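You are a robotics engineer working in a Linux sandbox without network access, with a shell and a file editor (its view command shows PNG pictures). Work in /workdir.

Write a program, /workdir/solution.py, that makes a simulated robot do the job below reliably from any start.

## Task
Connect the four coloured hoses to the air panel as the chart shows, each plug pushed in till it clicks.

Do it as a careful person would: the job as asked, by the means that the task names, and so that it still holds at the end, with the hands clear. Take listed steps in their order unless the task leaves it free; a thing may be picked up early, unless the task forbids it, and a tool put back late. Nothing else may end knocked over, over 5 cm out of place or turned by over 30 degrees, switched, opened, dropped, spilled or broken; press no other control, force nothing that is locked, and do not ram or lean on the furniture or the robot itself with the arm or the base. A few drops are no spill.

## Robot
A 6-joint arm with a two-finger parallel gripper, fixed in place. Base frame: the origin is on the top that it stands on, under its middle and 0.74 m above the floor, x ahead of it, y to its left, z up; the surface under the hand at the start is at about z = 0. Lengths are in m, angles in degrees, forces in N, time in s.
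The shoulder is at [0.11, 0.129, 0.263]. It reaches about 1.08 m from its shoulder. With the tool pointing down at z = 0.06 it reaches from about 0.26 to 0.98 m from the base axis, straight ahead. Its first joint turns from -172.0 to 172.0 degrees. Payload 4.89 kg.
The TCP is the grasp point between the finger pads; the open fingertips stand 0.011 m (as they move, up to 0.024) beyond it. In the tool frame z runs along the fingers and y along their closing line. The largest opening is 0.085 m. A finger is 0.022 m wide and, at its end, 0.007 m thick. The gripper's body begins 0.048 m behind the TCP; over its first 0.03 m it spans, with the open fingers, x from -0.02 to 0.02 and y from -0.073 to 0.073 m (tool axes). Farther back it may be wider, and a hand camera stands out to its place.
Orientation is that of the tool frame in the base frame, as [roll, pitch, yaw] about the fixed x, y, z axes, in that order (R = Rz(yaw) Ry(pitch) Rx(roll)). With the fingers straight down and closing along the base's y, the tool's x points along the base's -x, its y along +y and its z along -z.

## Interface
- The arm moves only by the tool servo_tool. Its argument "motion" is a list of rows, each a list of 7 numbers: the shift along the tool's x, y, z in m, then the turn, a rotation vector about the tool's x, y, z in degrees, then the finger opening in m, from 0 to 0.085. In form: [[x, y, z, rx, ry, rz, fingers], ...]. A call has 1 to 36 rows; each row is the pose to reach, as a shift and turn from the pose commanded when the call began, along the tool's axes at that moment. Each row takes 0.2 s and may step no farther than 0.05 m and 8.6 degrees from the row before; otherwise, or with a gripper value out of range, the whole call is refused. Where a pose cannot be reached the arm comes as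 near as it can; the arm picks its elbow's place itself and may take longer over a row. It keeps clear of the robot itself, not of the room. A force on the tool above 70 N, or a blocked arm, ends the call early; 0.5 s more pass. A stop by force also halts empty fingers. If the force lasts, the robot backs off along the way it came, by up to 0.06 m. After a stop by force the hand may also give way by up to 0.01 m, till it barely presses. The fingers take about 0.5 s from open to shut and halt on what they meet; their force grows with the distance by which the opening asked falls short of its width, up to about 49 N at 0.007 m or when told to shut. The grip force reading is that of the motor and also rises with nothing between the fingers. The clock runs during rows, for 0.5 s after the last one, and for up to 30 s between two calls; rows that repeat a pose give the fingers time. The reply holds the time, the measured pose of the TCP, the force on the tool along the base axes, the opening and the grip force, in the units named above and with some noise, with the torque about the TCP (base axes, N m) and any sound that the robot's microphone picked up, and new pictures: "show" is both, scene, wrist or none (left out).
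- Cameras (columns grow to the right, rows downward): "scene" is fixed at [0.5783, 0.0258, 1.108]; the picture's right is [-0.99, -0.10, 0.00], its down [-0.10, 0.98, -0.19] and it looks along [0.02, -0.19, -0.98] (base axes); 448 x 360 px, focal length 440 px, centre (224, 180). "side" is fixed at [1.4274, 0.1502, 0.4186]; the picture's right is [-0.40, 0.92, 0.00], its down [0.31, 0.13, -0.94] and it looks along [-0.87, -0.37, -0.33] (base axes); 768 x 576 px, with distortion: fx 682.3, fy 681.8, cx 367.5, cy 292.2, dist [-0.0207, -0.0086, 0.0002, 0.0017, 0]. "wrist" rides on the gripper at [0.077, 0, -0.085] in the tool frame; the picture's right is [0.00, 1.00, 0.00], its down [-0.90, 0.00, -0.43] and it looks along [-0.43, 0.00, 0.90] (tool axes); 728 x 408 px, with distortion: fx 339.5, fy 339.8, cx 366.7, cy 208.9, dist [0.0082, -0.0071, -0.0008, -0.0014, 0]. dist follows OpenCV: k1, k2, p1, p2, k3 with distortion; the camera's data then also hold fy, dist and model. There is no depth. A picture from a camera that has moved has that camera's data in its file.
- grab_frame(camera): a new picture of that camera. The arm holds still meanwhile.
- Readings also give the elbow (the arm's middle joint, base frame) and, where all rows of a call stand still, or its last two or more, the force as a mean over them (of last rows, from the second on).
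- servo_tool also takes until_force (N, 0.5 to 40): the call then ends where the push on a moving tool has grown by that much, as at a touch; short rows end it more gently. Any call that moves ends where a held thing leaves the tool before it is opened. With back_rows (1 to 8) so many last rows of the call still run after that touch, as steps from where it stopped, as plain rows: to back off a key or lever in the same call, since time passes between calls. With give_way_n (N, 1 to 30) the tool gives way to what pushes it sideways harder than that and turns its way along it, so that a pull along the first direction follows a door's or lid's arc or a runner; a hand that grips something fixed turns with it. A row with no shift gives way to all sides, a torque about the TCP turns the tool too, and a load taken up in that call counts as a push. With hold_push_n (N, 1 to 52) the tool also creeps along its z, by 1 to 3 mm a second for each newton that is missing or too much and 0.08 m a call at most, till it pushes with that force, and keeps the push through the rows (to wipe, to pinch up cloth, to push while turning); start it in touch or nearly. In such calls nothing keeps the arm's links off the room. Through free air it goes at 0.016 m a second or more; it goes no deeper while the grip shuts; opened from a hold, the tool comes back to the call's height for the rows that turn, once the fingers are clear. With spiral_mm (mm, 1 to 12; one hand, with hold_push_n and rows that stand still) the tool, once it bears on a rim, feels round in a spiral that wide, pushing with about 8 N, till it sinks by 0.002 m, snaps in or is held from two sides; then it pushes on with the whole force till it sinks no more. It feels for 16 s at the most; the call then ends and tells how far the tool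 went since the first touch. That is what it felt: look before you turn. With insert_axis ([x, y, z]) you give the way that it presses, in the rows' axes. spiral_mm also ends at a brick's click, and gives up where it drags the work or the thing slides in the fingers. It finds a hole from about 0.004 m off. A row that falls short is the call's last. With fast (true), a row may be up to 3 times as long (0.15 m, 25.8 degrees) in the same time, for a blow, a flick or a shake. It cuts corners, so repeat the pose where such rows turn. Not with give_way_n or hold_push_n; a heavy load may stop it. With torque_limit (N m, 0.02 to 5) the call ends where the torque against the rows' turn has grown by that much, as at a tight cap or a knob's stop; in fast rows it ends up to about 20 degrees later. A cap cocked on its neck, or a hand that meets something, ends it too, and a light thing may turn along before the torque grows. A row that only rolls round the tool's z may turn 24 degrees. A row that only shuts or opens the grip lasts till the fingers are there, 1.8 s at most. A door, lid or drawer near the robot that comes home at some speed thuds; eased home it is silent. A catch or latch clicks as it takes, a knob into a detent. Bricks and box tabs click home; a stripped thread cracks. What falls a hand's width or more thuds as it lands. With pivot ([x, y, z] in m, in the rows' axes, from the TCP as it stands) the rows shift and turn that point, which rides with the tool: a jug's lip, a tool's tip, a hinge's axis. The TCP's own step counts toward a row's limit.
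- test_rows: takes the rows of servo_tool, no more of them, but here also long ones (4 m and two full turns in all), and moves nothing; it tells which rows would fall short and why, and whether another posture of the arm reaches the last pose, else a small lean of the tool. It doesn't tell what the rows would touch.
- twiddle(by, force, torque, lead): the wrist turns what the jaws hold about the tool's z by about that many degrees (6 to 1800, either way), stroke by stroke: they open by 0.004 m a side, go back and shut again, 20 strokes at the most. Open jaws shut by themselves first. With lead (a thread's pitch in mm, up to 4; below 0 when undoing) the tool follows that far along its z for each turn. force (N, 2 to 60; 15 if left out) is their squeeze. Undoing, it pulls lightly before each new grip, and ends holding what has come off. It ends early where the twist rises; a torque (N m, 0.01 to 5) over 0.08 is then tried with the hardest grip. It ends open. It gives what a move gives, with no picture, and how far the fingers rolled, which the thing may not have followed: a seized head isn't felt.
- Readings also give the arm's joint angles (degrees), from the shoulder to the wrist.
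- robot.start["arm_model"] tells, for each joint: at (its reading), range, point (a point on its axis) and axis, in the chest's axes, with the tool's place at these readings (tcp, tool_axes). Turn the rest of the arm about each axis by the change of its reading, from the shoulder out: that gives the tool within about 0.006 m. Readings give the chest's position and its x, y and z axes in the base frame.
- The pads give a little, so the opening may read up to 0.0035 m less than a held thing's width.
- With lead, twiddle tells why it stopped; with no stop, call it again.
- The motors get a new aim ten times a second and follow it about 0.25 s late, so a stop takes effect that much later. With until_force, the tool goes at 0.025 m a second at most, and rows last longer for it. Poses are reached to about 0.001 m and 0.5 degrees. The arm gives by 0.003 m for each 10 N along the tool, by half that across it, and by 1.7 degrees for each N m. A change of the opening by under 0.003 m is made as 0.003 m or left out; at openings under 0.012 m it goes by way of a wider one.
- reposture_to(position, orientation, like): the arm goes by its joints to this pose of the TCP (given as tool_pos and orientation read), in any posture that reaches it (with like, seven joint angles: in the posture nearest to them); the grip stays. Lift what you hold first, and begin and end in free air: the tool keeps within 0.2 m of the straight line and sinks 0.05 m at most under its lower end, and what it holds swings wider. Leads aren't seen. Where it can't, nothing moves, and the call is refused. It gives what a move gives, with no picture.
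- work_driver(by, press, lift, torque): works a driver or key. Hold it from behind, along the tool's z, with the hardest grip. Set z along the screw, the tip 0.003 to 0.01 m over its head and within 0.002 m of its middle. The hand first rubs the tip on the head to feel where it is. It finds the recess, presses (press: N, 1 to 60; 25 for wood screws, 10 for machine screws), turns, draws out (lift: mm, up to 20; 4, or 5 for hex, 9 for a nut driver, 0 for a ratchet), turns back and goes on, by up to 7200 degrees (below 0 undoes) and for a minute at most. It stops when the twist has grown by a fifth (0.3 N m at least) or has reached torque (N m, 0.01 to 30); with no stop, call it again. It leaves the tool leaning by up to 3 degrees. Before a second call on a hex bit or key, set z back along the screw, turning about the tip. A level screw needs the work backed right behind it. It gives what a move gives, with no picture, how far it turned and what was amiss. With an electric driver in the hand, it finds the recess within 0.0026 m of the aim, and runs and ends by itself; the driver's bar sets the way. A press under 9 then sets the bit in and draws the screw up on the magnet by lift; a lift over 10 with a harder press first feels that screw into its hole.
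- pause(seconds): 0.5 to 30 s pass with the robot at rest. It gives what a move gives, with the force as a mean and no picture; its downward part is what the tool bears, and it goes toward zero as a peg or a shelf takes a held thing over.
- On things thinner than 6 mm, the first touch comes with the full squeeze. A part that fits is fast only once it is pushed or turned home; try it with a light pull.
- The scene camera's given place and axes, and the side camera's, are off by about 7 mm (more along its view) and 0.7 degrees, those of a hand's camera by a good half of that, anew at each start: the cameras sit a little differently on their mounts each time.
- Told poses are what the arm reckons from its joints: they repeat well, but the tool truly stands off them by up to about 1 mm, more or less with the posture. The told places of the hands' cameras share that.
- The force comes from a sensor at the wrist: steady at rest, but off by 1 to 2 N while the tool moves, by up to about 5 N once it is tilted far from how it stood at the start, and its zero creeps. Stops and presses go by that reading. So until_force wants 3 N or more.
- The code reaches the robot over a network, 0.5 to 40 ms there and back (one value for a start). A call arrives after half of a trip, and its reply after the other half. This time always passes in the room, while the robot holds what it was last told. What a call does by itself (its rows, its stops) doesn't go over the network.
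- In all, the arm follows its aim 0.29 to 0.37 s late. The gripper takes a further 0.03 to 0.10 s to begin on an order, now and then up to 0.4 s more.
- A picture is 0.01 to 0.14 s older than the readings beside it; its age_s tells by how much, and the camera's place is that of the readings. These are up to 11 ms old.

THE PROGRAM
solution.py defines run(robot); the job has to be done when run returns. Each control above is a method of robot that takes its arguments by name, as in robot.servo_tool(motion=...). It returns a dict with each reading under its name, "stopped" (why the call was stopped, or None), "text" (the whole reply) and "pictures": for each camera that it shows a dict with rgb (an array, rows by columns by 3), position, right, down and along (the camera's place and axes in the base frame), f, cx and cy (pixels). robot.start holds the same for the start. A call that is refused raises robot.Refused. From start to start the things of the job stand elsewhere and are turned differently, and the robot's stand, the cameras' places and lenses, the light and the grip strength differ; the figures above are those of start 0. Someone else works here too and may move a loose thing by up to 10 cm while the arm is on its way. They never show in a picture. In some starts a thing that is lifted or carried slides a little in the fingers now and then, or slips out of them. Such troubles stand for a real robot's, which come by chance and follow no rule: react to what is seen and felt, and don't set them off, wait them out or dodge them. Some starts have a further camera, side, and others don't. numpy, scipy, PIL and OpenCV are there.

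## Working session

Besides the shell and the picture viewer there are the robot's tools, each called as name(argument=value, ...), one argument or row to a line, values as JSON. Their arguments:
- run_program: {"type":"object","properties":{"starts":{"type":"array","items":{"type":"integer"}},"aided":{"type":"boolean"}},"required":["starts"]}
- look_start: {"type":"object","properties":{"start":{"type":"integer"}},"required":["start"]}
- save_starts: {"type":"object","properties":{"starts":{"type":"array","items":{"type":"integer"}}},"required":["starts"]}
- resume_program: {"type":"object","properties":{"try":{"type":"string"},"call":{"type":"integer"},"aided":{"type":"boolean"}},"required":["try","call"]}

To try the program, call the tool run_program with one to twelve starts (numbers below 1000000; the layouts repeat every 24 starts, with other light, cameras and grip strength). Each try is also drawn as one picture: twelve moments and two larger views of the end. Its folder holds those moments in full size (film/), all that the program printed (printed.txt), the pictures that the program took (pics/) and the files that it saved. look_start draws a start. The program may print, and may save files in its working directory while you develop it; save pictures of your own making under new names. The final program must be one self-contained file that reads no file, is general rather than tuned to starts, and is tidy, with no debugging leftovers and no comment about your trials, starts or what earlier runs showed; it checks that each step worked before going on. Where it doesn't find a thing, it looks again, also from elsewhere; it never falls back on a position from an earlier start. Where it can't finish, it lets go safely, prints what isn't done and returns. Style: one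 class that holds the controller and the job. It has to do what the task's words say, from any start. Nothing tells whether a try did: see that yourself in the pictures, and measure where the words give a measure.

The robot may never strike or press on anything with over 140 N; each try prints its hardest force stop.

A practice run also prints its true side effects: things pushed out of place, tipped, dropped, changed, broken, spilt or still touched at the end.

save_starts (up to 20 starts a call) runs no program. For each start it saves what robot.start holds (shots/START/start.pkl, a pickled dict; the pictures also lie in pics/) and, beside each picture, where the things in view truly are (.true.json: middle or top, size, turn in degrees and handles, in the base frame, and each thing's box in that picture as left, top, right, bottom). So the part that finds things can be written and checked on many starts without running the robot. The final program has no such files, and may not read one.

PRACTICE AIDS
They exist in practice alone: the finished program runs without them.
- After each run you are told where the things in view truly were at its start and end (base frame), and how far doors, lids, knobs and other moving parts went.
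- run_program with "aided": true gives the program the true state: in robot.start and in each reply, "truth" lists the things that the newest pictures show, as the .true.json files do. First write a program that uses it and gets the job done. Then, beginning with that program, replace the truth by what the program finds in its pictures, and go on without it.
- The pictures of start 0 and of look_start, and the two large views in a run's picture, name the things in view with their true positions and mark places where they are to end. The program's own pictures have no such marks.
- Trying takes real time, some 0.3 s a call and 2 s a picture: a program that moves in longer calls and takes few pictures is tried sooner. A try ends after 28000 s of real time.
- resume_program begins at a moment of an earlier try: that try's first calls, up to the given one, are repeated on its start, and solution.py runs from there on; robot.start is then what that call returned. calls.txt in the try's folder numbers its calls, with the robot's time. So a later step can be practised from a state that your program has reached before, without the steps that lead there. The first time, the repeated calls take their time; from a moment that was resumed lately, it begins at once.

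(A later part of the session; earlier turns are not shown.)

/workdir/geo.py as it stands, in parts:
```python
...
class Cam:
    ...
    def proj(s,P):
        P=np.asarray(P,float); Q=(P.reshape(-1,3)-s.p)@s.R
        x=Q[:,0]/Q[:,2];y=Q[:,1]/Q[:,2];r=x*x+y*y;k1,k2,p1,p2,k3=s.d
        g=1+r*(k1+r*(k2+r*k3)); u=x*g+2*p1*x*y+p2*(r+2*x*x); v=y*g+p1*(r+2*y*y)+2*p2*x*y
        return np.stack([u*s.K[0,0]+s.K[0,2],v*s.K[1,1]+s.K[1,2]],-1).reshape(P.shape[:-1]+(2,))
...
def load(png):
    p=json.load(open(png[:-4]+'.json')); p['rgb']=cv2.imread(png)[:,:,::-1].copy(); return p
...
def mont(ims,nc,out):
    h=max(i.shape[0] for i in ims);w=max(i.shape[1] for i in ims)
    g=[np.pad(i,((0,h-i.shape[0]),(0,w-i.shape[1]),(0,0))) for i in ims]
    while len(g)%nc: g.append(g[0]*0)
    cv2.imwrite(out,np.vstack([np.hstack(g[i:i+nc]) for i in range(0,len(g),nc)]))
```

```bash
cd /workdir; ls runs/003_start0 runs/003_start0/pics; cut -c1-330 runs/003_start0/printed.txt; cat runs/003_start0/calls.txt | head -20
```

```text
runs/003_start0:
calls.txt
film
film.png
log.pkl
pics
printed.txt
solution.py

runs/003_start0/pics:
000_scene.json
000_scene.png
000_side.json
000_side.png
000_wrist.json
000_wrist.png
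002_wrist.json
002_wrist.png
003_scene.json
003_scene.png
005_wrist.json
005_wrist.png
007_wrist.json
007_wrist.png
010_wrist.json
010_wrist.png
012_wrist.json
012_wrist.png
014_wrist.json
014_wrist.png
016_wrist.json
016_wrist.png
019_wrist.json
019_wrist.png
021_wrist.json
021_wrist.png
023_wrist.json
023_wrist.png
026_wrist.json
026_wrist.png
028_wrist.json
028_wrist.png
030_wrist.json
030_wrist.png
031_side.json
031_side.png
034_wrist.json
034_wrist.png
036_wrist.json
036_wrist.png
039_wrist.json
039_wrist.png
040_side.json
040_side.png
042_wrist.json
042_wrist.png
044_wrist.json
044_wrist.png
045_side.json
045_side.png
049_side.json
049_side.png
t: 3.0 | tool_pos: [0.5503, -0.2007, 0.3002] | orientation: [180.0, 0.0, 89.9] | contact_force: [0.3, 0.3, 0.2] | moment: [-0.06, 0.04, 0.01] | width: 0.0853 | grasp_force: 0.1 | joint angles: [-36.9, 6.4, 0.0, 105.0, 111.4, 90.0, 53.2] | elbow: [0.102, -0.0231, 0.6849] | joints allow a turn about the tool's z of: [120.0, -220.0
taken dict_keys(['stopped', 'text', 'taken', 'pictures'])
t: 5.2 | tool_pos: [0.7498, -0.2487, 0.1493] | orientation: [-180.0, 0.0, 90.1] | contact_force: [-0.2, 0.1, -0.1] | moment: [-0.05, -0.04, 0.01] | width: 0.0853 | grasp_force: 0.1 | joint angles: [-30.4, 41.1, 0.0, 78.2, 119.3, 90.0, 59.6] | elbow: [0.3049, -0.135, 0.5828] | joints allow a turn about the tool's z of: [110.0, -2
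t: 6.8 | tool_pos: [0.5492, -0.2505, 0.1503] | orientation: [179.7, 0.0, 90.1] | contact_force: [0.6, 0.0, -0.1] | moment: [-0.01, 0.11, 0.02] | width: 0.0853 | grasp_force: 0.0 | joint angles: [-41.3, 20.3, 0.0, 113.2, 133.7, 89.8, 48.6] | elbow: [0.175, -0.0919, 0.662] | joints allow a turn about the tool's z of: [120.0, -220.
t: 8.4 | tool_pos: [0.3509, -0.2493, 0.1515] | orientation: [-179.8, 0.1, 90.1] | contact_force: [0.3, 0.1, 0.7] | moment: [-0.02, 0.06, -0.01] | width: 0.0853 | grasp_force: 0.1 | joint angles: [-61.0, 0.1, 0.0, 138.6, 138.7, 90.2, 29.0] | elbow: [0.066, 0.0029, 0.6879] | joints allow a turn about the tool's z of: [140.0, -200.
t: 9.6 | tool_pos: [0.3497, -0.2807, 0.0698] | orientation: [-180.0, -0.2, 89.6] | contact_force: [0.1, 0.2, 0.4] | moment: [-0.04, 0.0, 0.0] | width: 0.0853 | grasp_force: 0.1 | joint angles: [-63.5, 16.6, 0.0, 139.4, 155.8, 90.0, 26.9] | elbow: [0.1209, -0.1061, 0.6701] | joints allow a turn about the tool's z of: [140.0, -200
t: 11.4 | tool_pos: [0.5496, -0.2783, 0.0692] | orientation: [-179.7, -0.1, 90.1] | contact_force: [0.0, -0.2, -0.5] | moment: [0.01, -0.01, -0.01] | width: 0.0853 | grasp_force: 0.0 | joint angles: [-43.3, 30.7, 0.0, 113.1, 143.6, 90.2, 46.6] | elbow: [0.223, -0.1439, 0.628] | joints allow a turn about the tool's z of: [120.0, 
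t: 13.2 | tool_pos: [0.7503, -0.2798, 0.071] | orientation: [-179.9, 0.4, 90.1] | contact_force: [0.4, -0.4, 0.2] | moment: [0.03, 0.04, -0.01] | width: 0.0853 | grasp_force: 0.1 | joint angles: [-32.3, 48.3, 0.0, 78.2, 126.6, 90.4, 57.6] | elbow: [0.3321, -0.164, 0.546] | joints allow a turn about the tool's z of: [110.0, -230.
t: 14.7 | tool_pos: [0.7496, -0.2506, 0.0802] | orientation: [179.5, 24.6, 89.9] | contact_force: [-0.4, 0.9, 0.1] | moment: [-0.16, -0.1, 0.02] | width: 0.0853 | grasp_force: 0.1 | joint angles: [-23.3, 46.8, 0.0, 87.1, 144.6, 112.3, 64.6] | elbow: [0.3479, -0.1159, 0.554] | joints allow a turn about the tool's z of: [110.0, -2
t: 16.3 | tool_pos: [0.5493, -0.2495, 0.0809] | orientation: [-180.0, 25.1, 89.9] | contact_force: [0.3, 0.5, -0.3] | moment: [-0.1, 0.0, 0.0] | width: 0.0853 | grasp_force: 0.1 | joint angles: [-31.9, 31.2, 0.0, 122.2, 167.3, 111.1, 55.5] | elbow: [0.251, -0.1099, 0.6271] | joints allow a turn about the tool's z of: [120.0, -23
t: 17.9 | tool_pos: [0.3505, -0.25, 0.0811] | orientation: [-180.0, 25.1, 89.9] | contact_force: [1.0, 0.7, 0.2] | moment: [-0.12, 0.11, -0.04] | width: 0.0853 | grasp_force: 0.1 | joint angles: [-51.1, 22.5, 0.0, 151.6, 194.1, 105.5, 36.2] | elbow: [0.167, -0.1221, 0.6561] | joints allow a turn about the tool's z of: [130.0, -2
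t: 19.7 | tool_pos: [0.5503, -0.2697, 0.0988] | orientation: [-179.6, 10.2, 60.2] | contact_force: [0.1, 0.1, -0.3] | moment: [-0.04, -0.01, -0.01] | width: 0.0853 | grasp_force: 0.1 | joint angles: [-38.2, 28.0, 0.0, 112.8, 141.9, 100.2, 81.5] | elbow: [0.2209, -0.118, 0.6379] | joints allow a turn about the tool's z of: [90.0,
t: 21.9 | tool_pos: [0.5501, -0.2699, 0.1001] | orientation: [179.8, 10.1, 120.2] | contact_force: [-0.1, 0.6, 0.1] | moment: [-0.11, -0.03, -0.01] | width: 0.0853 | grasp_force: 0.0 | joint angles: [-41.4, 25.9, 0.0, 119.7, 155.4, 93.0, 18.1] | elbow: [0.204, -0.1179, 0.6452] | joints allow a turn about the tool's z of: [150.0,
t: 24.1 | tool_pos: [0.5495, -0.3005, 0.1295] | orientation: [-179.8, 0.1, 179.7] | contact_force: [0.1, 0.1, 0.2] | moment: [-0.03, 0.01, -0.01] | width: 0.0853 | grasp_force: 0.0 | joint angles: [-45.0, 25.1, 0.0, 109.8, 135.1, 90.1, -44.7] | elbow: [0.192, -0.1219, 0.6479] | joints allow a turn about the tool's z of: [220.0, 
t: 27.1 | tool_pos: [0.5503, -0.3, 0.13] | orientation: [180.0, 0.0, 89.9] | contact_force: [-0.2, -0.2, 0.2] | moment: [0.01, -0.04, 0.01] | width: 0.0853 | grasp_force: 0.1 | joint angles: [-44.9, 25.1, 0.0, 109.6, 134.8, 90.0, 45.2] | elbow: [0.193, -0.122, 0.648] | joints allow a turn about the tool's z of: [130.0, -220.0] |
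t: 29.8 | tool_pos: [0.5502, -0.2999, 0.1297] | orientation: [-180.0, 0.0, 9.9] | contact_force: [-0.2, -0.2, -0.2] | moment: [0.01, -0.02, 0.01] | width: 0.0853 | grasp_force: 0.0 | joint angles: [-44.9, 25.1, 0.0, 109.6, 134.8, 90.0, 125.1] | elbow: [0.193, -0.123, 0.648] | joints allow a turn about the tool's z of: [50.0, -30
t: 33.2 | tool_pos: [0.5494, -0.1999, 0.1306] | orientation: [-179.9, -0.2, 90.1] | contact_force: [-0.2, -1.4, 0.0] | mean force: [0.09, -0.8, 0.03] | moment: [0.18, -0.04, 0.01] | width: 0.0304 | grasp_force: 0.2 | joint angles: [-37.0, 20.3, 0.0, 117.2, 137.3, 89.9, 52.9] | elbow: [0.1823, -0.0829, 0.6621] | joints allow a tu
t: 34.6 | tool_pos: [0.5505, -0.1999, 0.1306] | orientation: [-179.9, -0.2, 90.1] | contact_force: [0.5, -0.7, 0.8] | mean force: [0.52, -0.68, 0.68] | moment: [0.08, 0.06, 0.0] | width: 0.0144 | grasp_force: 0.1 | joint angles: [-36.9, 20.4, 0.0, 117.1, 137.2, 89.9, 53.0] | elbow: [0.182, -0.083, 0.6609] | joints allow a turn a
t: 36.0 | tool_pos: [0.5496, -0.2001, 0.1295] | orientation: [-180.0, 0.3, 90.1] | contact_force: [0.1, 0.0, 0.6] | mean force: [0.03, -0.17, 0.65] | moment: [0.0, 0.0, 0.0] | width: 0.0 | grasp_force: 34.3 | joint angles: [-36.8, 20.3, 0.0, 117.4, 137.9, 90.3, 53.1] | elbow: [0.1821, -0.083, 0.662] | joints allow a turn about t
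t: 37.8 | tool_pos: [0.5502, -0.0499, 0.0396] | orientation: [179.8, 0.0, 90.1] | contact_force: [0.5, -0.1, 0.5] | moment: [-0.01, 0.07, 0.02] | width: 0.0 | grasp_force: 34.5 | joint angles: [-21.6, 28.8, 0.0, 125.8, 154.8, 89.9, 68.2] | elbow: [0.2531, -0.0691, 0.635] | joints allow a turn about the tool's z of: [100.0, -240.
t: 40.3 | tool_pos: [0.5506, -0.0499, 0.0242] | orientation: [179.7, 0.0, 90.1] | contact_force: [-0.2, 0.4, 0.6] | moment: [-0.07, -0.02, 0.0] | width: 0.0 | grasp_force: 34.8 | joint angles: [-21.6, 31.2, 0.0, 125.8, 157.2, 89.9, 68.2] | elbow: [0.2669, -0.075, 0.627] | joints allow a turn about the tool's z of: [100.0, -240.0
t: 41.8 | tool_pos: [0.5496, -0.0498, 0.05] | orientation: [-179.8, 0.0, 89.6] | contact_force: [0.0, -0.1, -0.3] | mean force: [-0.03, -0.03, -0.15] | moment: [0.0, -0.01, 0.0] | width: 0.014 | grasp_force: 0.0 | joint angles: [-21.6, 27.3, 0.0, 125.4, 152.5, 90.1, 68.8] | elbow: [0.2441, -0.0649, 0.6409] | joints allow a turn 
t: 45.3 | tool_pos: [0.5497, -0.0498, 0.0248] | orientation: [-179.8, 0.0, 90.1] | contact_force: [0.4, -0.3, 0.3] | moment: [0.02, 0.06, 0.02] | width: 0.014 | grasp_force: 0.1 | joint angles: [-21.5, 31.1, 0.0, 125.6, 156.5, 90.1, 68.3] | elbow: [0.2671, -0.0739, 0.627] | joints allow a turn about the tool's z of: [100.0, -240
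t: 46.7 | tool_pos: [0.5508, -0.0506, 0.05] | orientation: [-179.8, 0.0, 90.1] | contact_force: [0.2, -0.1, -0.9] | mean force: [-0.04, -0.05, -0.54] | moment: [0.0, 0.02, 0.0] | width: 0.03 | grasp_force: 0.1 | joint angles: [-21.6, 27.4, 0.0, 125.2, 152.4, 90.1, 68.3] | elbow: [0.244, -0.065, 0.64] | joints allow a turn about 
t: 50.4 | tool_pos: [0.5499, -0.0495, 0.024] | orientation: [179.8, 0.0, 89.6] | contact_force: [0.6, -0.2, 0.4] | moment: [0.01, 0.08, 0.0] | width: 0.03 | grasp_force: 0.0 | joint angles: [-21.6, 31.2, 0.0, 125.9, 157.2, 89.9, 68.7] | elbow: [0.267, -0.075, 0.6271] | joints allow a turn about the tool's z of: [100.0, -240.0] |
t: 51.5 | tool_pos: [0.5501, -0.0506, 0.1] | orientation: [179.9, 0.0, 90.2] | contact_force: [-0.1, 0.5, 0.0] | moment: [-0.08, -0.03, -0.01] | width: 0.03 | grasp_force: 0.1 | joint angles: [-21.7, 20.3, 0.0, 124.5, 144.8, 90.0, 68.2] | elbow: [0.199, -0.048, 0.6622] | joints allow a turn about the tool's z of: [100.0, -240.0]
1 3.0 s servo_tool
2 3.0 s grab_frame
3 3.0 s grab_frame
4 5.2 s servo_tool
5 5.2 s grab_frame
6 6.8 s servo_tool
7 6.8 s grab_frame
8 8.4 s servo_tool
9 8.4 s grab_frame
10 9.6 s servo_tool
11 9.6 s grab_frame
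12 11.4 s servo_tool
13 11.4 s grab_frame
14 13.2 s servo_tool
15 13.3 s grab_frame
16 14.7 s servo_tool
17 14.7 s grab_frame
18 16.3 s servo_tool
19 16.3 s grab_frame
20 17.9 s servo_tool
```

```bash
cd /workdir; cat > mm.py <<'E'
import sys,glob,cv2
from geo import mont
d=sys.argv[1]; nc=int(sys.argv[2]); ids=sys.argv[3:]
fs=[f for i in ids for f in sorted(glob.glob(f'{d}/pics/{i}*.png'))]
ims=[]
for f in fs:
    im=cv2.imread(f); cv2.putText(im,f.split('/')[-1][:3],(5,22),0,0.7,(255,0,255),2); ims.append(im)
mont(ims,nc,'v/a.png')
E
python3 mm.py runs/003_start0 3 002 005 007 010 012 014 016 019 021 023 026 028
```

```text
(no output)
```

View /workdir/v/a.png

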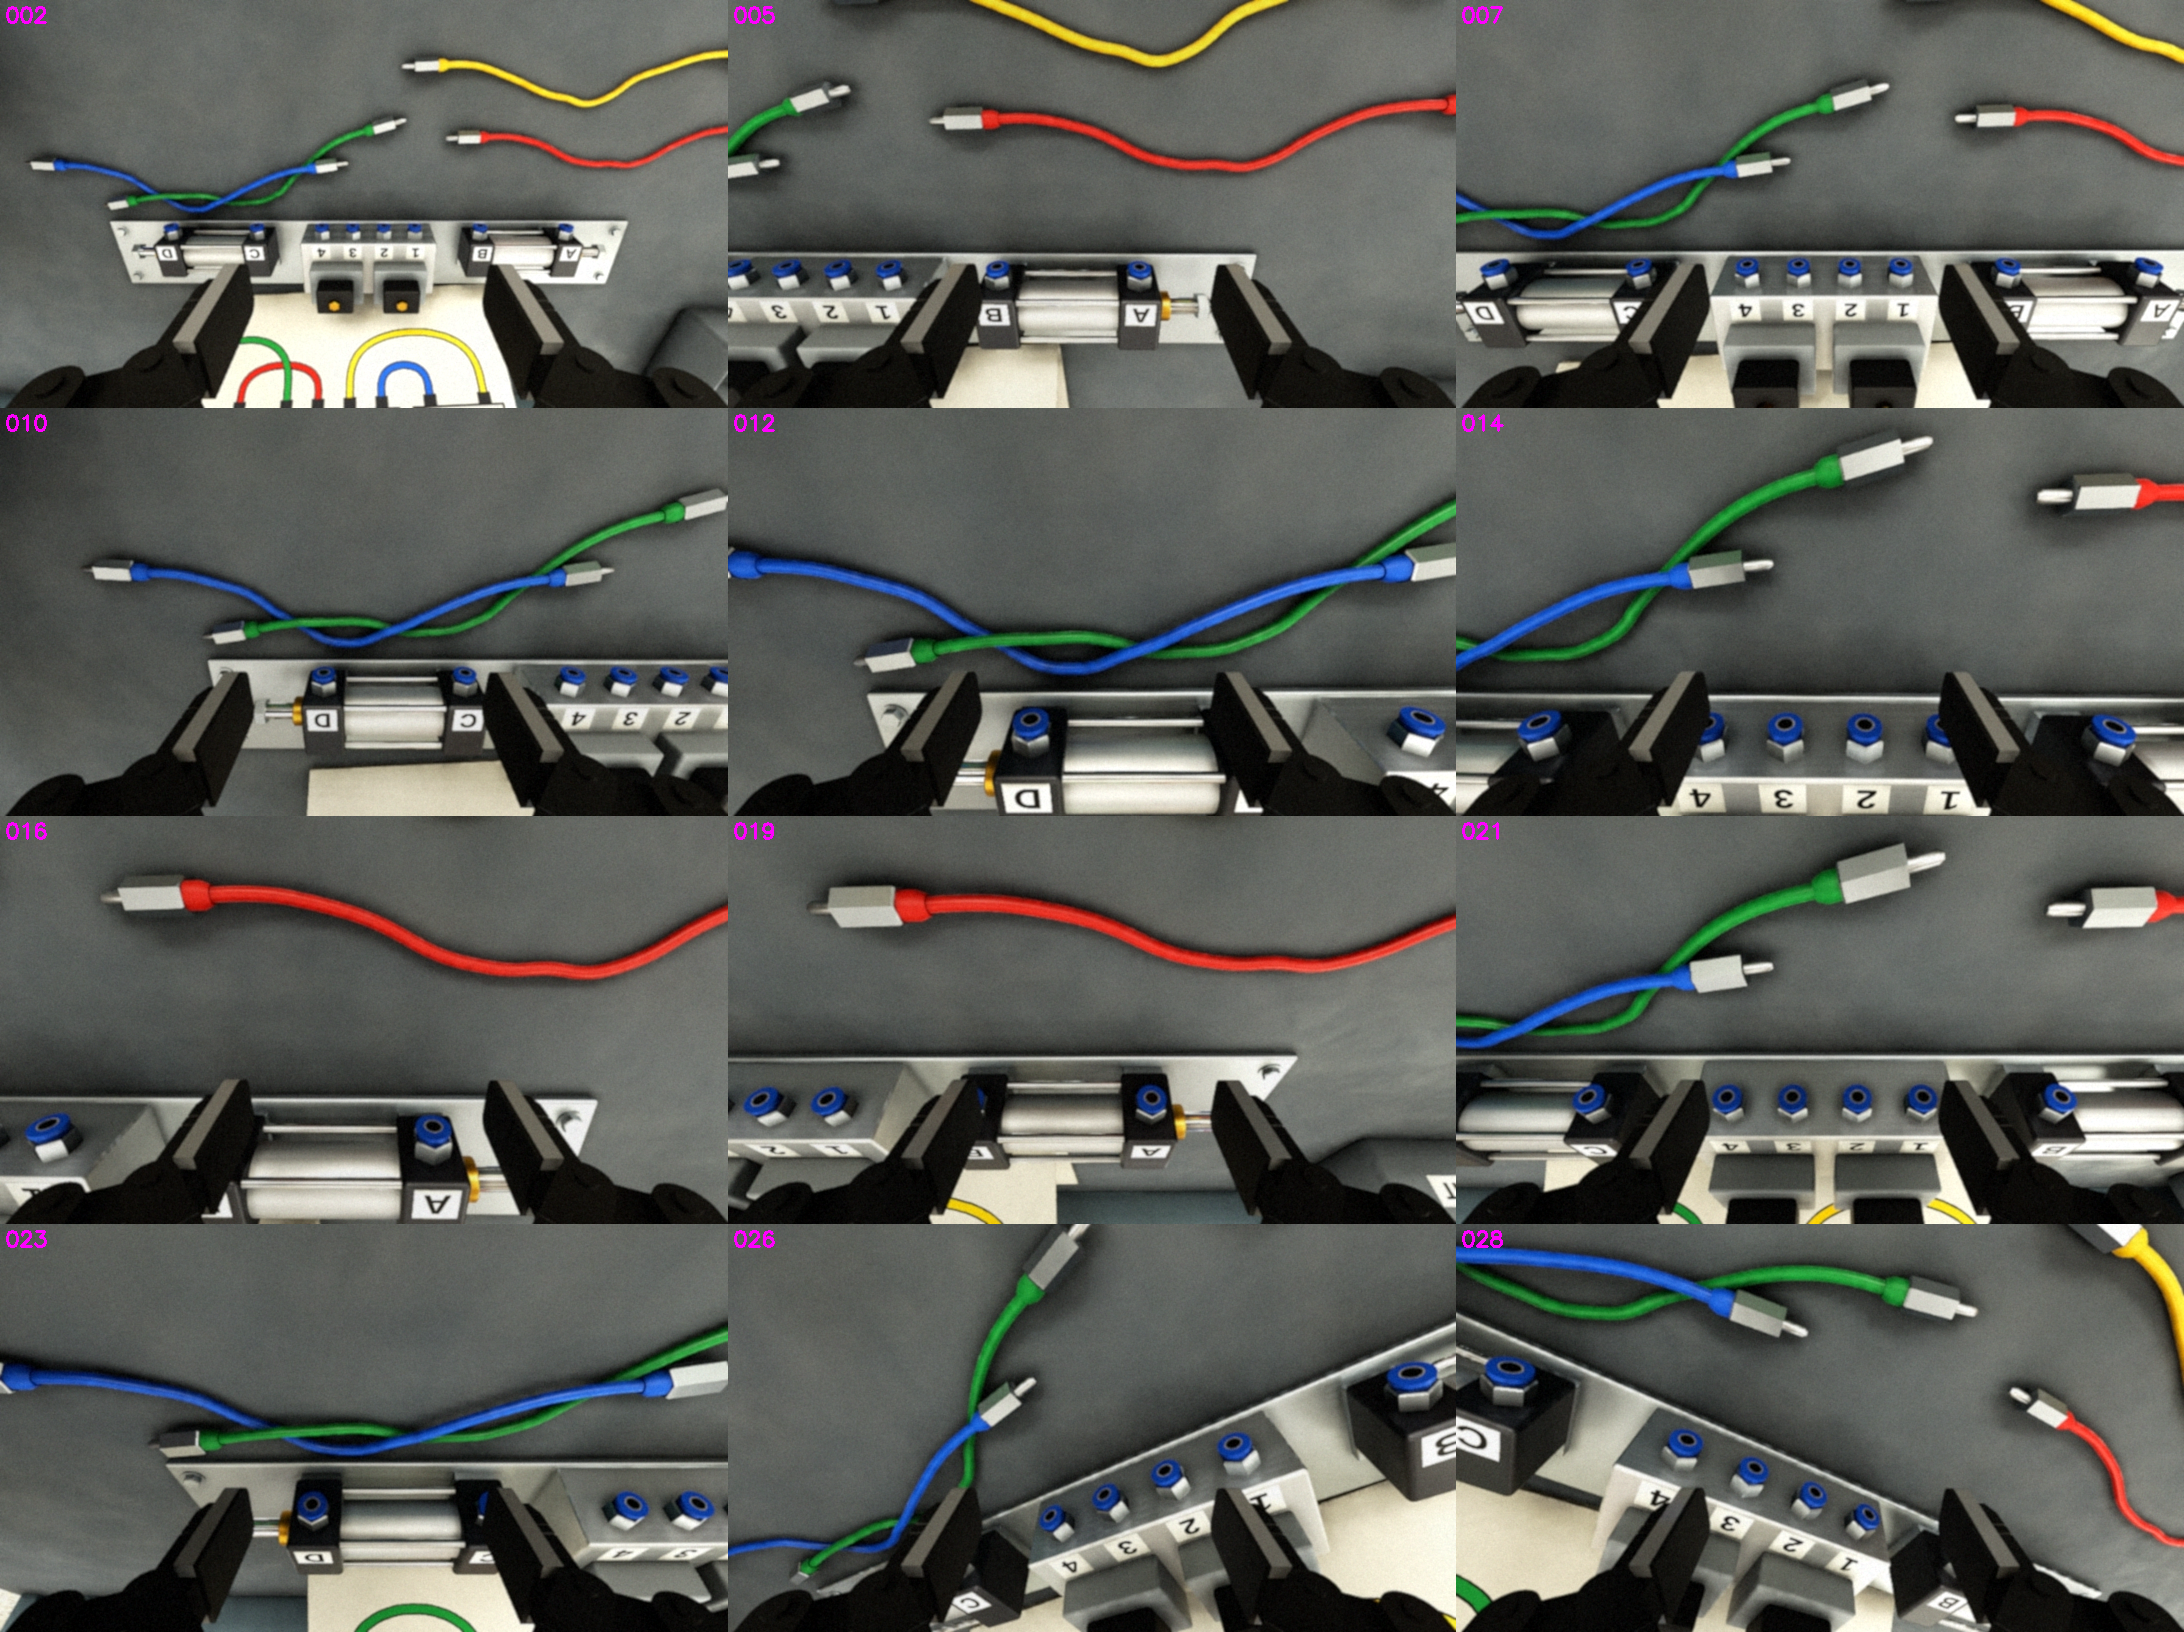

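```bash
cd /workdir; python3 mm.py runs/003_start0 3 030 034 036 039 042 044 031 040 049; python3 -c "
import cv2
a=cv2.imread('runs/003_start0/pics/014_wrist.png')
from geo import *
mont([cv2.resize(a[290:370,290:450],None,fx=6,fy=6,interpolation=cv2.INTER_CUBIC),cv2.resize(a[20:100,340:500],None,fx=6,fy=6,interpolation=cv2.INTER_CUBIC),cv2.resize(a[50:130,568:728],None,fx=6,fy=6,interpolation=cv2.INTER_CUBIC),cv2.resize(a[120:200,190:350],None,fx=6,fy=6,interpolation=cv2.INTER_CUBIC)],2,'v/b.png')"
```

```text
(no output)
```

View /workdir/v/a.png

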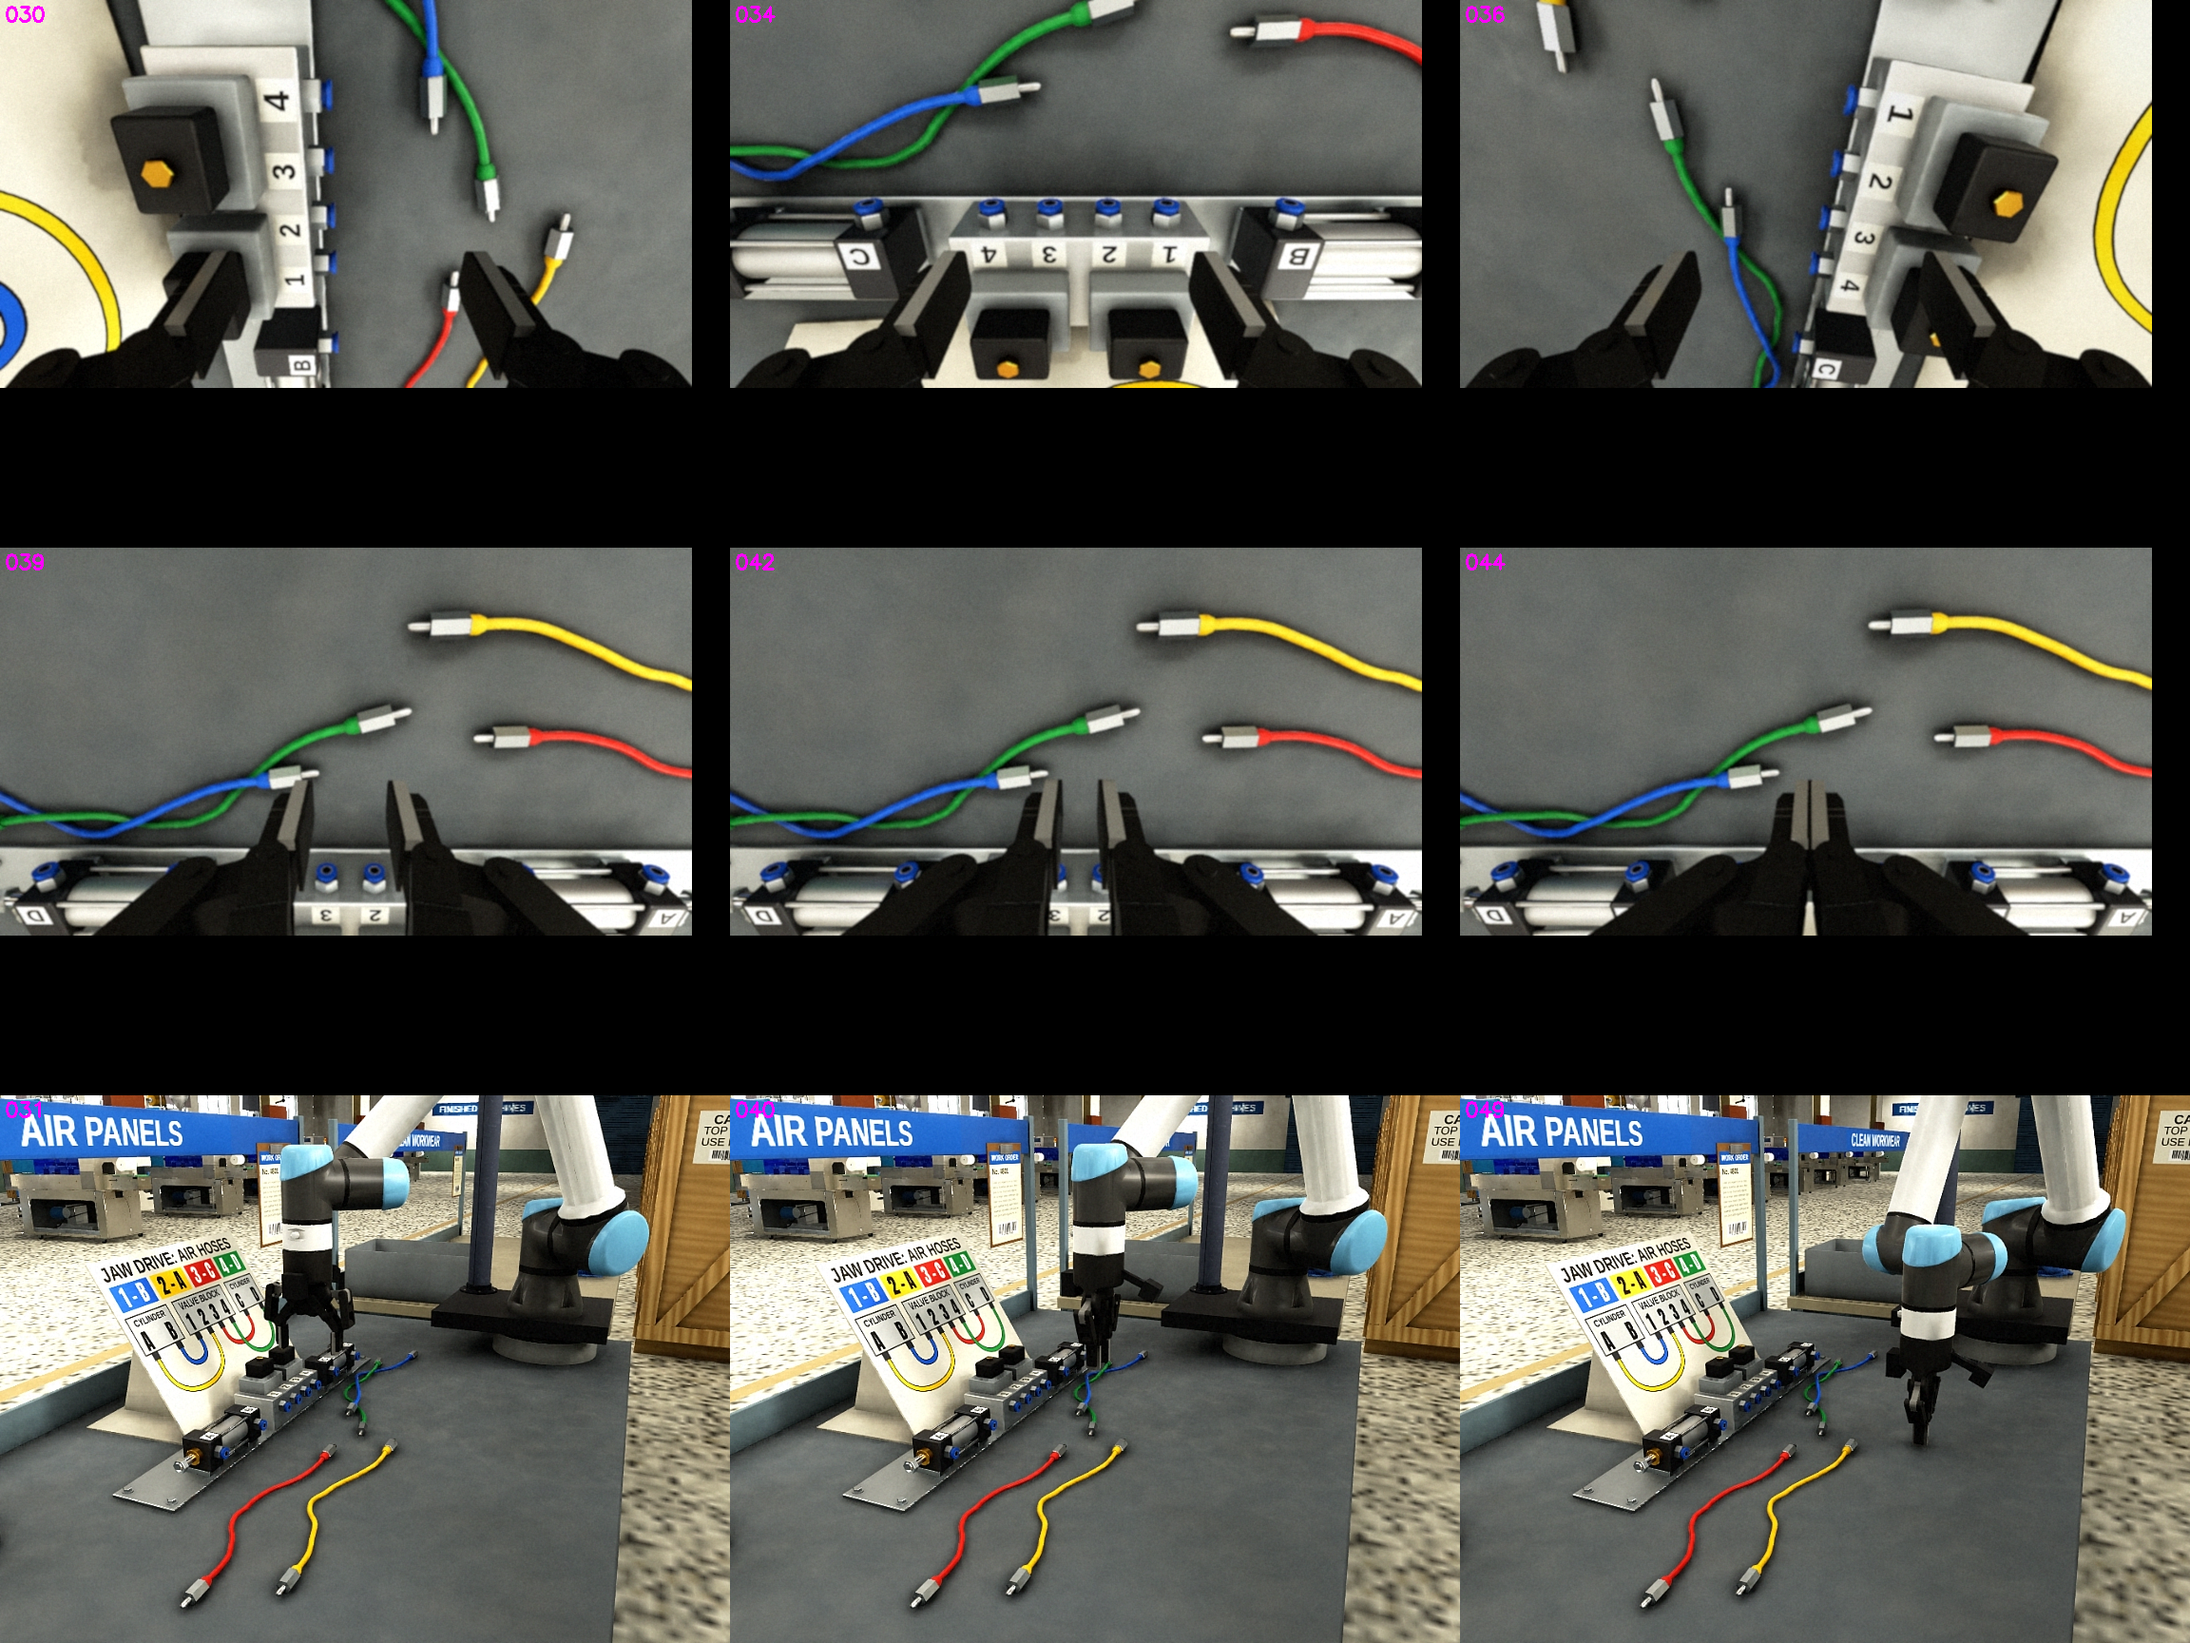

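View /workdir/v/b.png

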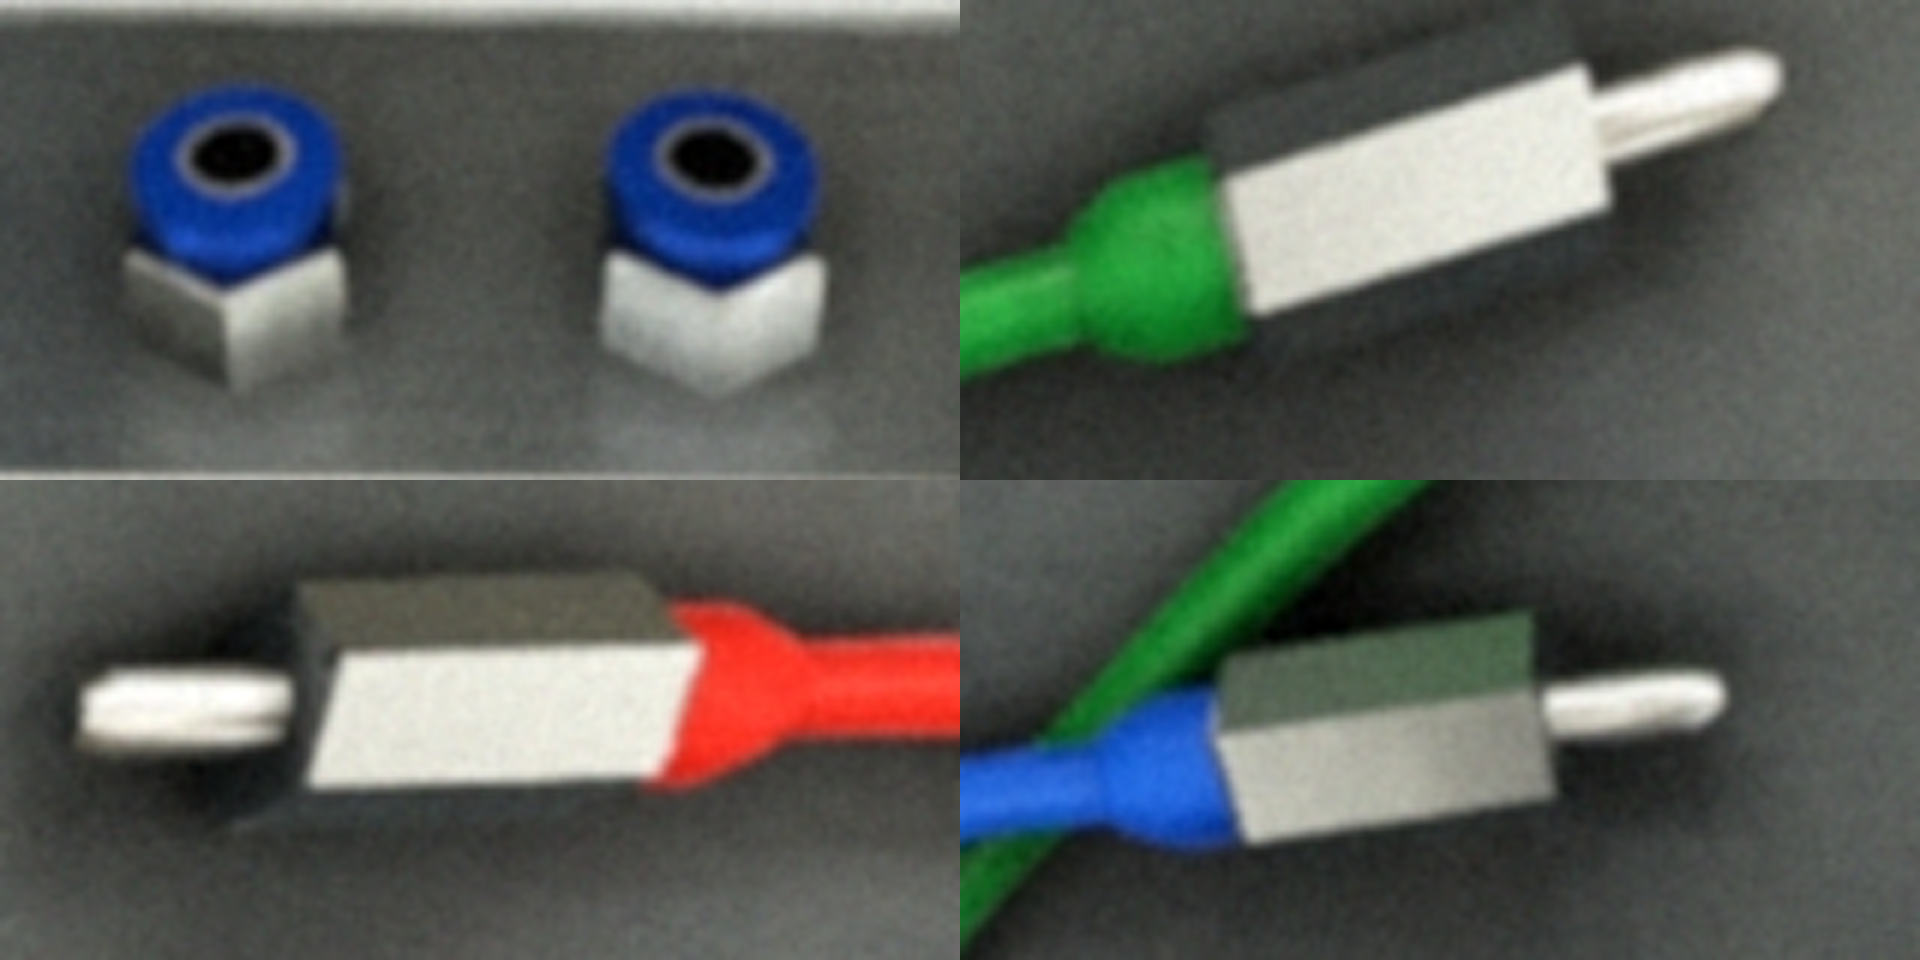

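```bash
cd /workdir; cat > ba0.py <<'E'
from geo import *
from scipy.optimize import least_squares
from scipy import ndimage as ndi
log=pickle.load(open('runs/003_start0/log.pkl','rb'))
views=[]
for rd,o in log:
    if 'wrist' in o['pictures']:
        p=o['pictures']['wrist']; c=Cam(p)
        Rt=Rot.from_euler('xyz',rd['orientation'],degrees=True).as_matrix()
        print(np.round(Rt.T@(c.p-rd['tool_pos']),4),np.round(Rot.from_matrix(Rt.T@c.R).as_rotvec(degrees=True),2),p['age_s'])
        views.append(c)
def holes(c):
    im=cv2.GaussianBlur(c.rgb.astype(np.float32),(0,0),0.6); r,g,b=im.transpose(2,0,1)
    blue=(b-np.maximum(r,g)>25)&(b>1.5*r)
    fill=ndi.binary_fill_holes(blue)&~blue
    lab,n=ndi.label(fill); out=[]
    lum=im.max(2)
    for i in range(1,n+1):
        m=lab==i
        if m.sum()<12: continue
        w=np.clip(50-lum,0,None)*m
        if w.sum()<100: continue
        out.append(ndi.center_of_mass(w)[::-1])
    return np.array(out).reshape(-1,2)
xs=[0.785,0.682,0.602,0.568,0.534,0.5,0.42,0.317]
P=np.array([[x,-0.310,0.033] for x in xs])
obs=[]
H=[holes(c) for c in views]
for it in range(2):
    obs=[]
    for k,c in enumerate(views):
        if not len(H[k]): continue
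        uv=c.proj(P)
        for j in range(8):
            d=np.linalg.norm(H[k]-uv[j],axis=1); dist=np.linalg.norm(c.p-P[j])
            if d.min()*dist/340<0.014: obs.append((k,j,H[k][d.argmin()]))
    import copy
    def res(x):
        Pp=x[:24].reshape(8,3); out=[]
        for k,j,uv in obs:
            c=copy.copy(views[k]); c.p=c.p+c.R@x[24:27]; c.R=c.R@Rot.from_rotvec(x[27:30]).as_matrix()
            out.append(c.proj(Pp[j])-uv)
        return np.r_[np.ravel(out),x[24:27]/0.02]
    r=least_squares(res,np.r_[P.ravel(),np.zeros(6)],loss='soft_l1',f_scale=0.5)
    P=r.x[:24].reshape(8,3); print(len(obs),np.round(P*1000,2),r.x[24:27]*1000,np.degrees(r.x[27:]),np.std(r.fun))
print(np.round(np.linalg.norm(np.diff(P,axis=0),axis=1)*1000,2))
for k in range(len(views)):
    e=np.array([r.fun[2*i:2*i+2] for i,o in enumerate(obs) if o[0]==k])
    if len(e): print(k,len(e),e.mean(0).round(2),e.std(0).round(2))
cov=np.linalg.inv(r.jac.T@r.jac)*0.4**2; print(np.sqrt(np.diag(cov))[-9:]*1000)
pickle.dump(r.x,open('ba0.pkl','wb'))
E
python3 ba0.py
```

```text
[ 0.0783 -0.0005 -0.0849] [-19.89 -19.99  88.36] 0.104
[ 0.0778 -0.0006 -0.0851] [-19.92 -20.06  88.39] 0.106
[ 0.0781 -0.0004 -0.0848] [-19.94 -20.06  88.38] 0.115
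[ 0.0781 -0.0008 -0.0849] [-19.93 -20.02  88.39] 0.124
[ 0.0783 -0.0004 -0.085 ] [-19.95 -20.1   88.35] 0.1
[ 0.0781 -0.0006 -0.0852] [-19.98 -20.02  88.38] 0.119
[ 0.0783 -0.0005 -0.0851] [-19.93 -19.99  88.42] 0.094
[ 0.0783 -0.0007 -0.0851] [-19.97 -19.98  88.32] 0.104
[ 0.0781 -0.0008 -0.085 ] [-20.02 -20.01  88.33] 0.113
[ 0.0784 -0.0003 -0.0846] [-19.99 -20.03  88.33] 0.122
[ 0.0786 -0.0006 -0.0848] [-20.05 -20.03  88.35] 0.097
[ 0.0785 -0.0006 -0.0848] [-19.92 -20.05  88.33] 0.106
[ 0.0782 -0.0005 -0.0849] [-19.97 -19.96  88.39] 0.115
[ 0.0782 -0.0005 -0.085 ] [-19.99 -20.01  88.42] 0.11
[ 0.0782 -0.0007 -0.0846] [-20.01 -20.02  88.36] 0.118
[ 0.0782 -0.0005 -0.0849] [-19.98 -20.    88.32] 0.093
[ 0.0782 -0.0007 -0.0848] [-19.99 -20.    88.33] 0.122
[ 0.0784 -0.0007 -0.0849] [-19.95 -20.04  88.33] 0.098
63 [[ 780.1  -309.66   40.92]
 [ 680.07 -309.84   40.78]
 [ 603.92 -310.02   40.25]
 [ 567.82 -310.2    40.1 ]
 [ 531.79 -310.07   40.14]
 [ 495.79 -309.82   40.48]
 [ 419.45 -310.23   39.91]
 [ 319.68 -310.4    39.83]] [ 0.47790825  1.89567372 -3.70244449] [-0.06469824 -0.12901687  0.00123943] 0.46846742245775413
63 [[ 780.1  -309.66   40.92]
 [ 680.07 -309.84   40.78]
 [ 603.92 -310.02   40.25]
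 [ 567.82 -310.2    40.1 ]
 [ 531.79 -310.07   40.14]
 [ 495.79 -309.82   40.48]
 [ 419.45 -310.23   39.91]
 [ 319.68 -310.4    39.83]] [ 0.47790809  1.8956735  -3.70244447] [-0.06469829 -0.12901684  0.00123941] 0.4684674149610639
[100.03  76.15  36.1   36.03  36.    76.34  99.77]
1 5 [ 0.04 -0.2 ] [0.14 0.19]
2 6 [ 0.1  -0.15] [0.26 0.2 ]
3 5 [ 1.1  -0.02] [0.32 0.36]
4 2 [-0.75 -0.34] [0.65 0.14]
5 4 [-0.18 -0.74] [0.19 0.35]
6 2 [0.25 0.37] [0.11 0.3 ]
7 3 [-0.22  0.05] [0.21 0.25]
8 6 [ 0.71 -0.66] [0.46 0.4 ]
9 3 [-0.11  0.03] [0.28 0.38]
10 5 [-0.1   0.56] [0.1  0.11]
11 5 [-0.2   0.48] [0.1  0.09]
13 5 [-0.01  0.06] [0.1  0.23]
15 4 [-0.27  0.13] [0.19 0.21]
16 4 [-0.16  0.15] [0.08 0.24]
17 4 [-0.04  0.13] [0.16 0.2 ]
[0.32957536 0.35912006 0.44904462 0.29697726 0.38365653 0.30393658
 0.98345073 0.70479451 0.40841034]
```

```bash
cd /workdir; cat > plugm.py <<'E'
from geo import *
x=pickle.load(open('ba0.pkl','rb'))
def cam(n):
    c=Cam(load(f'runs/003_start0/pics/{n}_wrist.png')); c.p=c.p+c.R@x[24:27]; c.R=c.R@Rot.from_rotvec(x[27:30]).as_matrix(); return c
def rect(c,o,z,half=(0.04,0.02),res=0.0001):
    u=np.arange(-half[0],half[0],res);v=np.arange(-half[1],half[1],res)
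    U,V=np.meshgrid(u,v); P=np.stack([o[0]+U,o[1]-V,U*0+z],-1); uv=c.proj(P).astype(np.float32)
    im=cv2.remap(c.rgb[:,:,::-1],uv[...,0],uv[...,1],cv2.INTER_CUBIC).copy()
    for k in range(0,800,50): im[:12 if k%100 else 400:2,k]=(255,0,255)
    for k in range(0,400,50): im[k,:12 if k%100 else 800:4]=(255,0,255)
    return im
ims=[]
for n in ('016','019','042'):
    for z in (0.007,0.014): ims.append(rect(cam(n),(0.661,-0.215),z))
for z in (0.007,0.014): ims.append(rect(cam('014'),(0.569,-0.201),z))
mont(ims,2,'v/a.png')
E
python3 plugm.py
```

```text
(no output)
```

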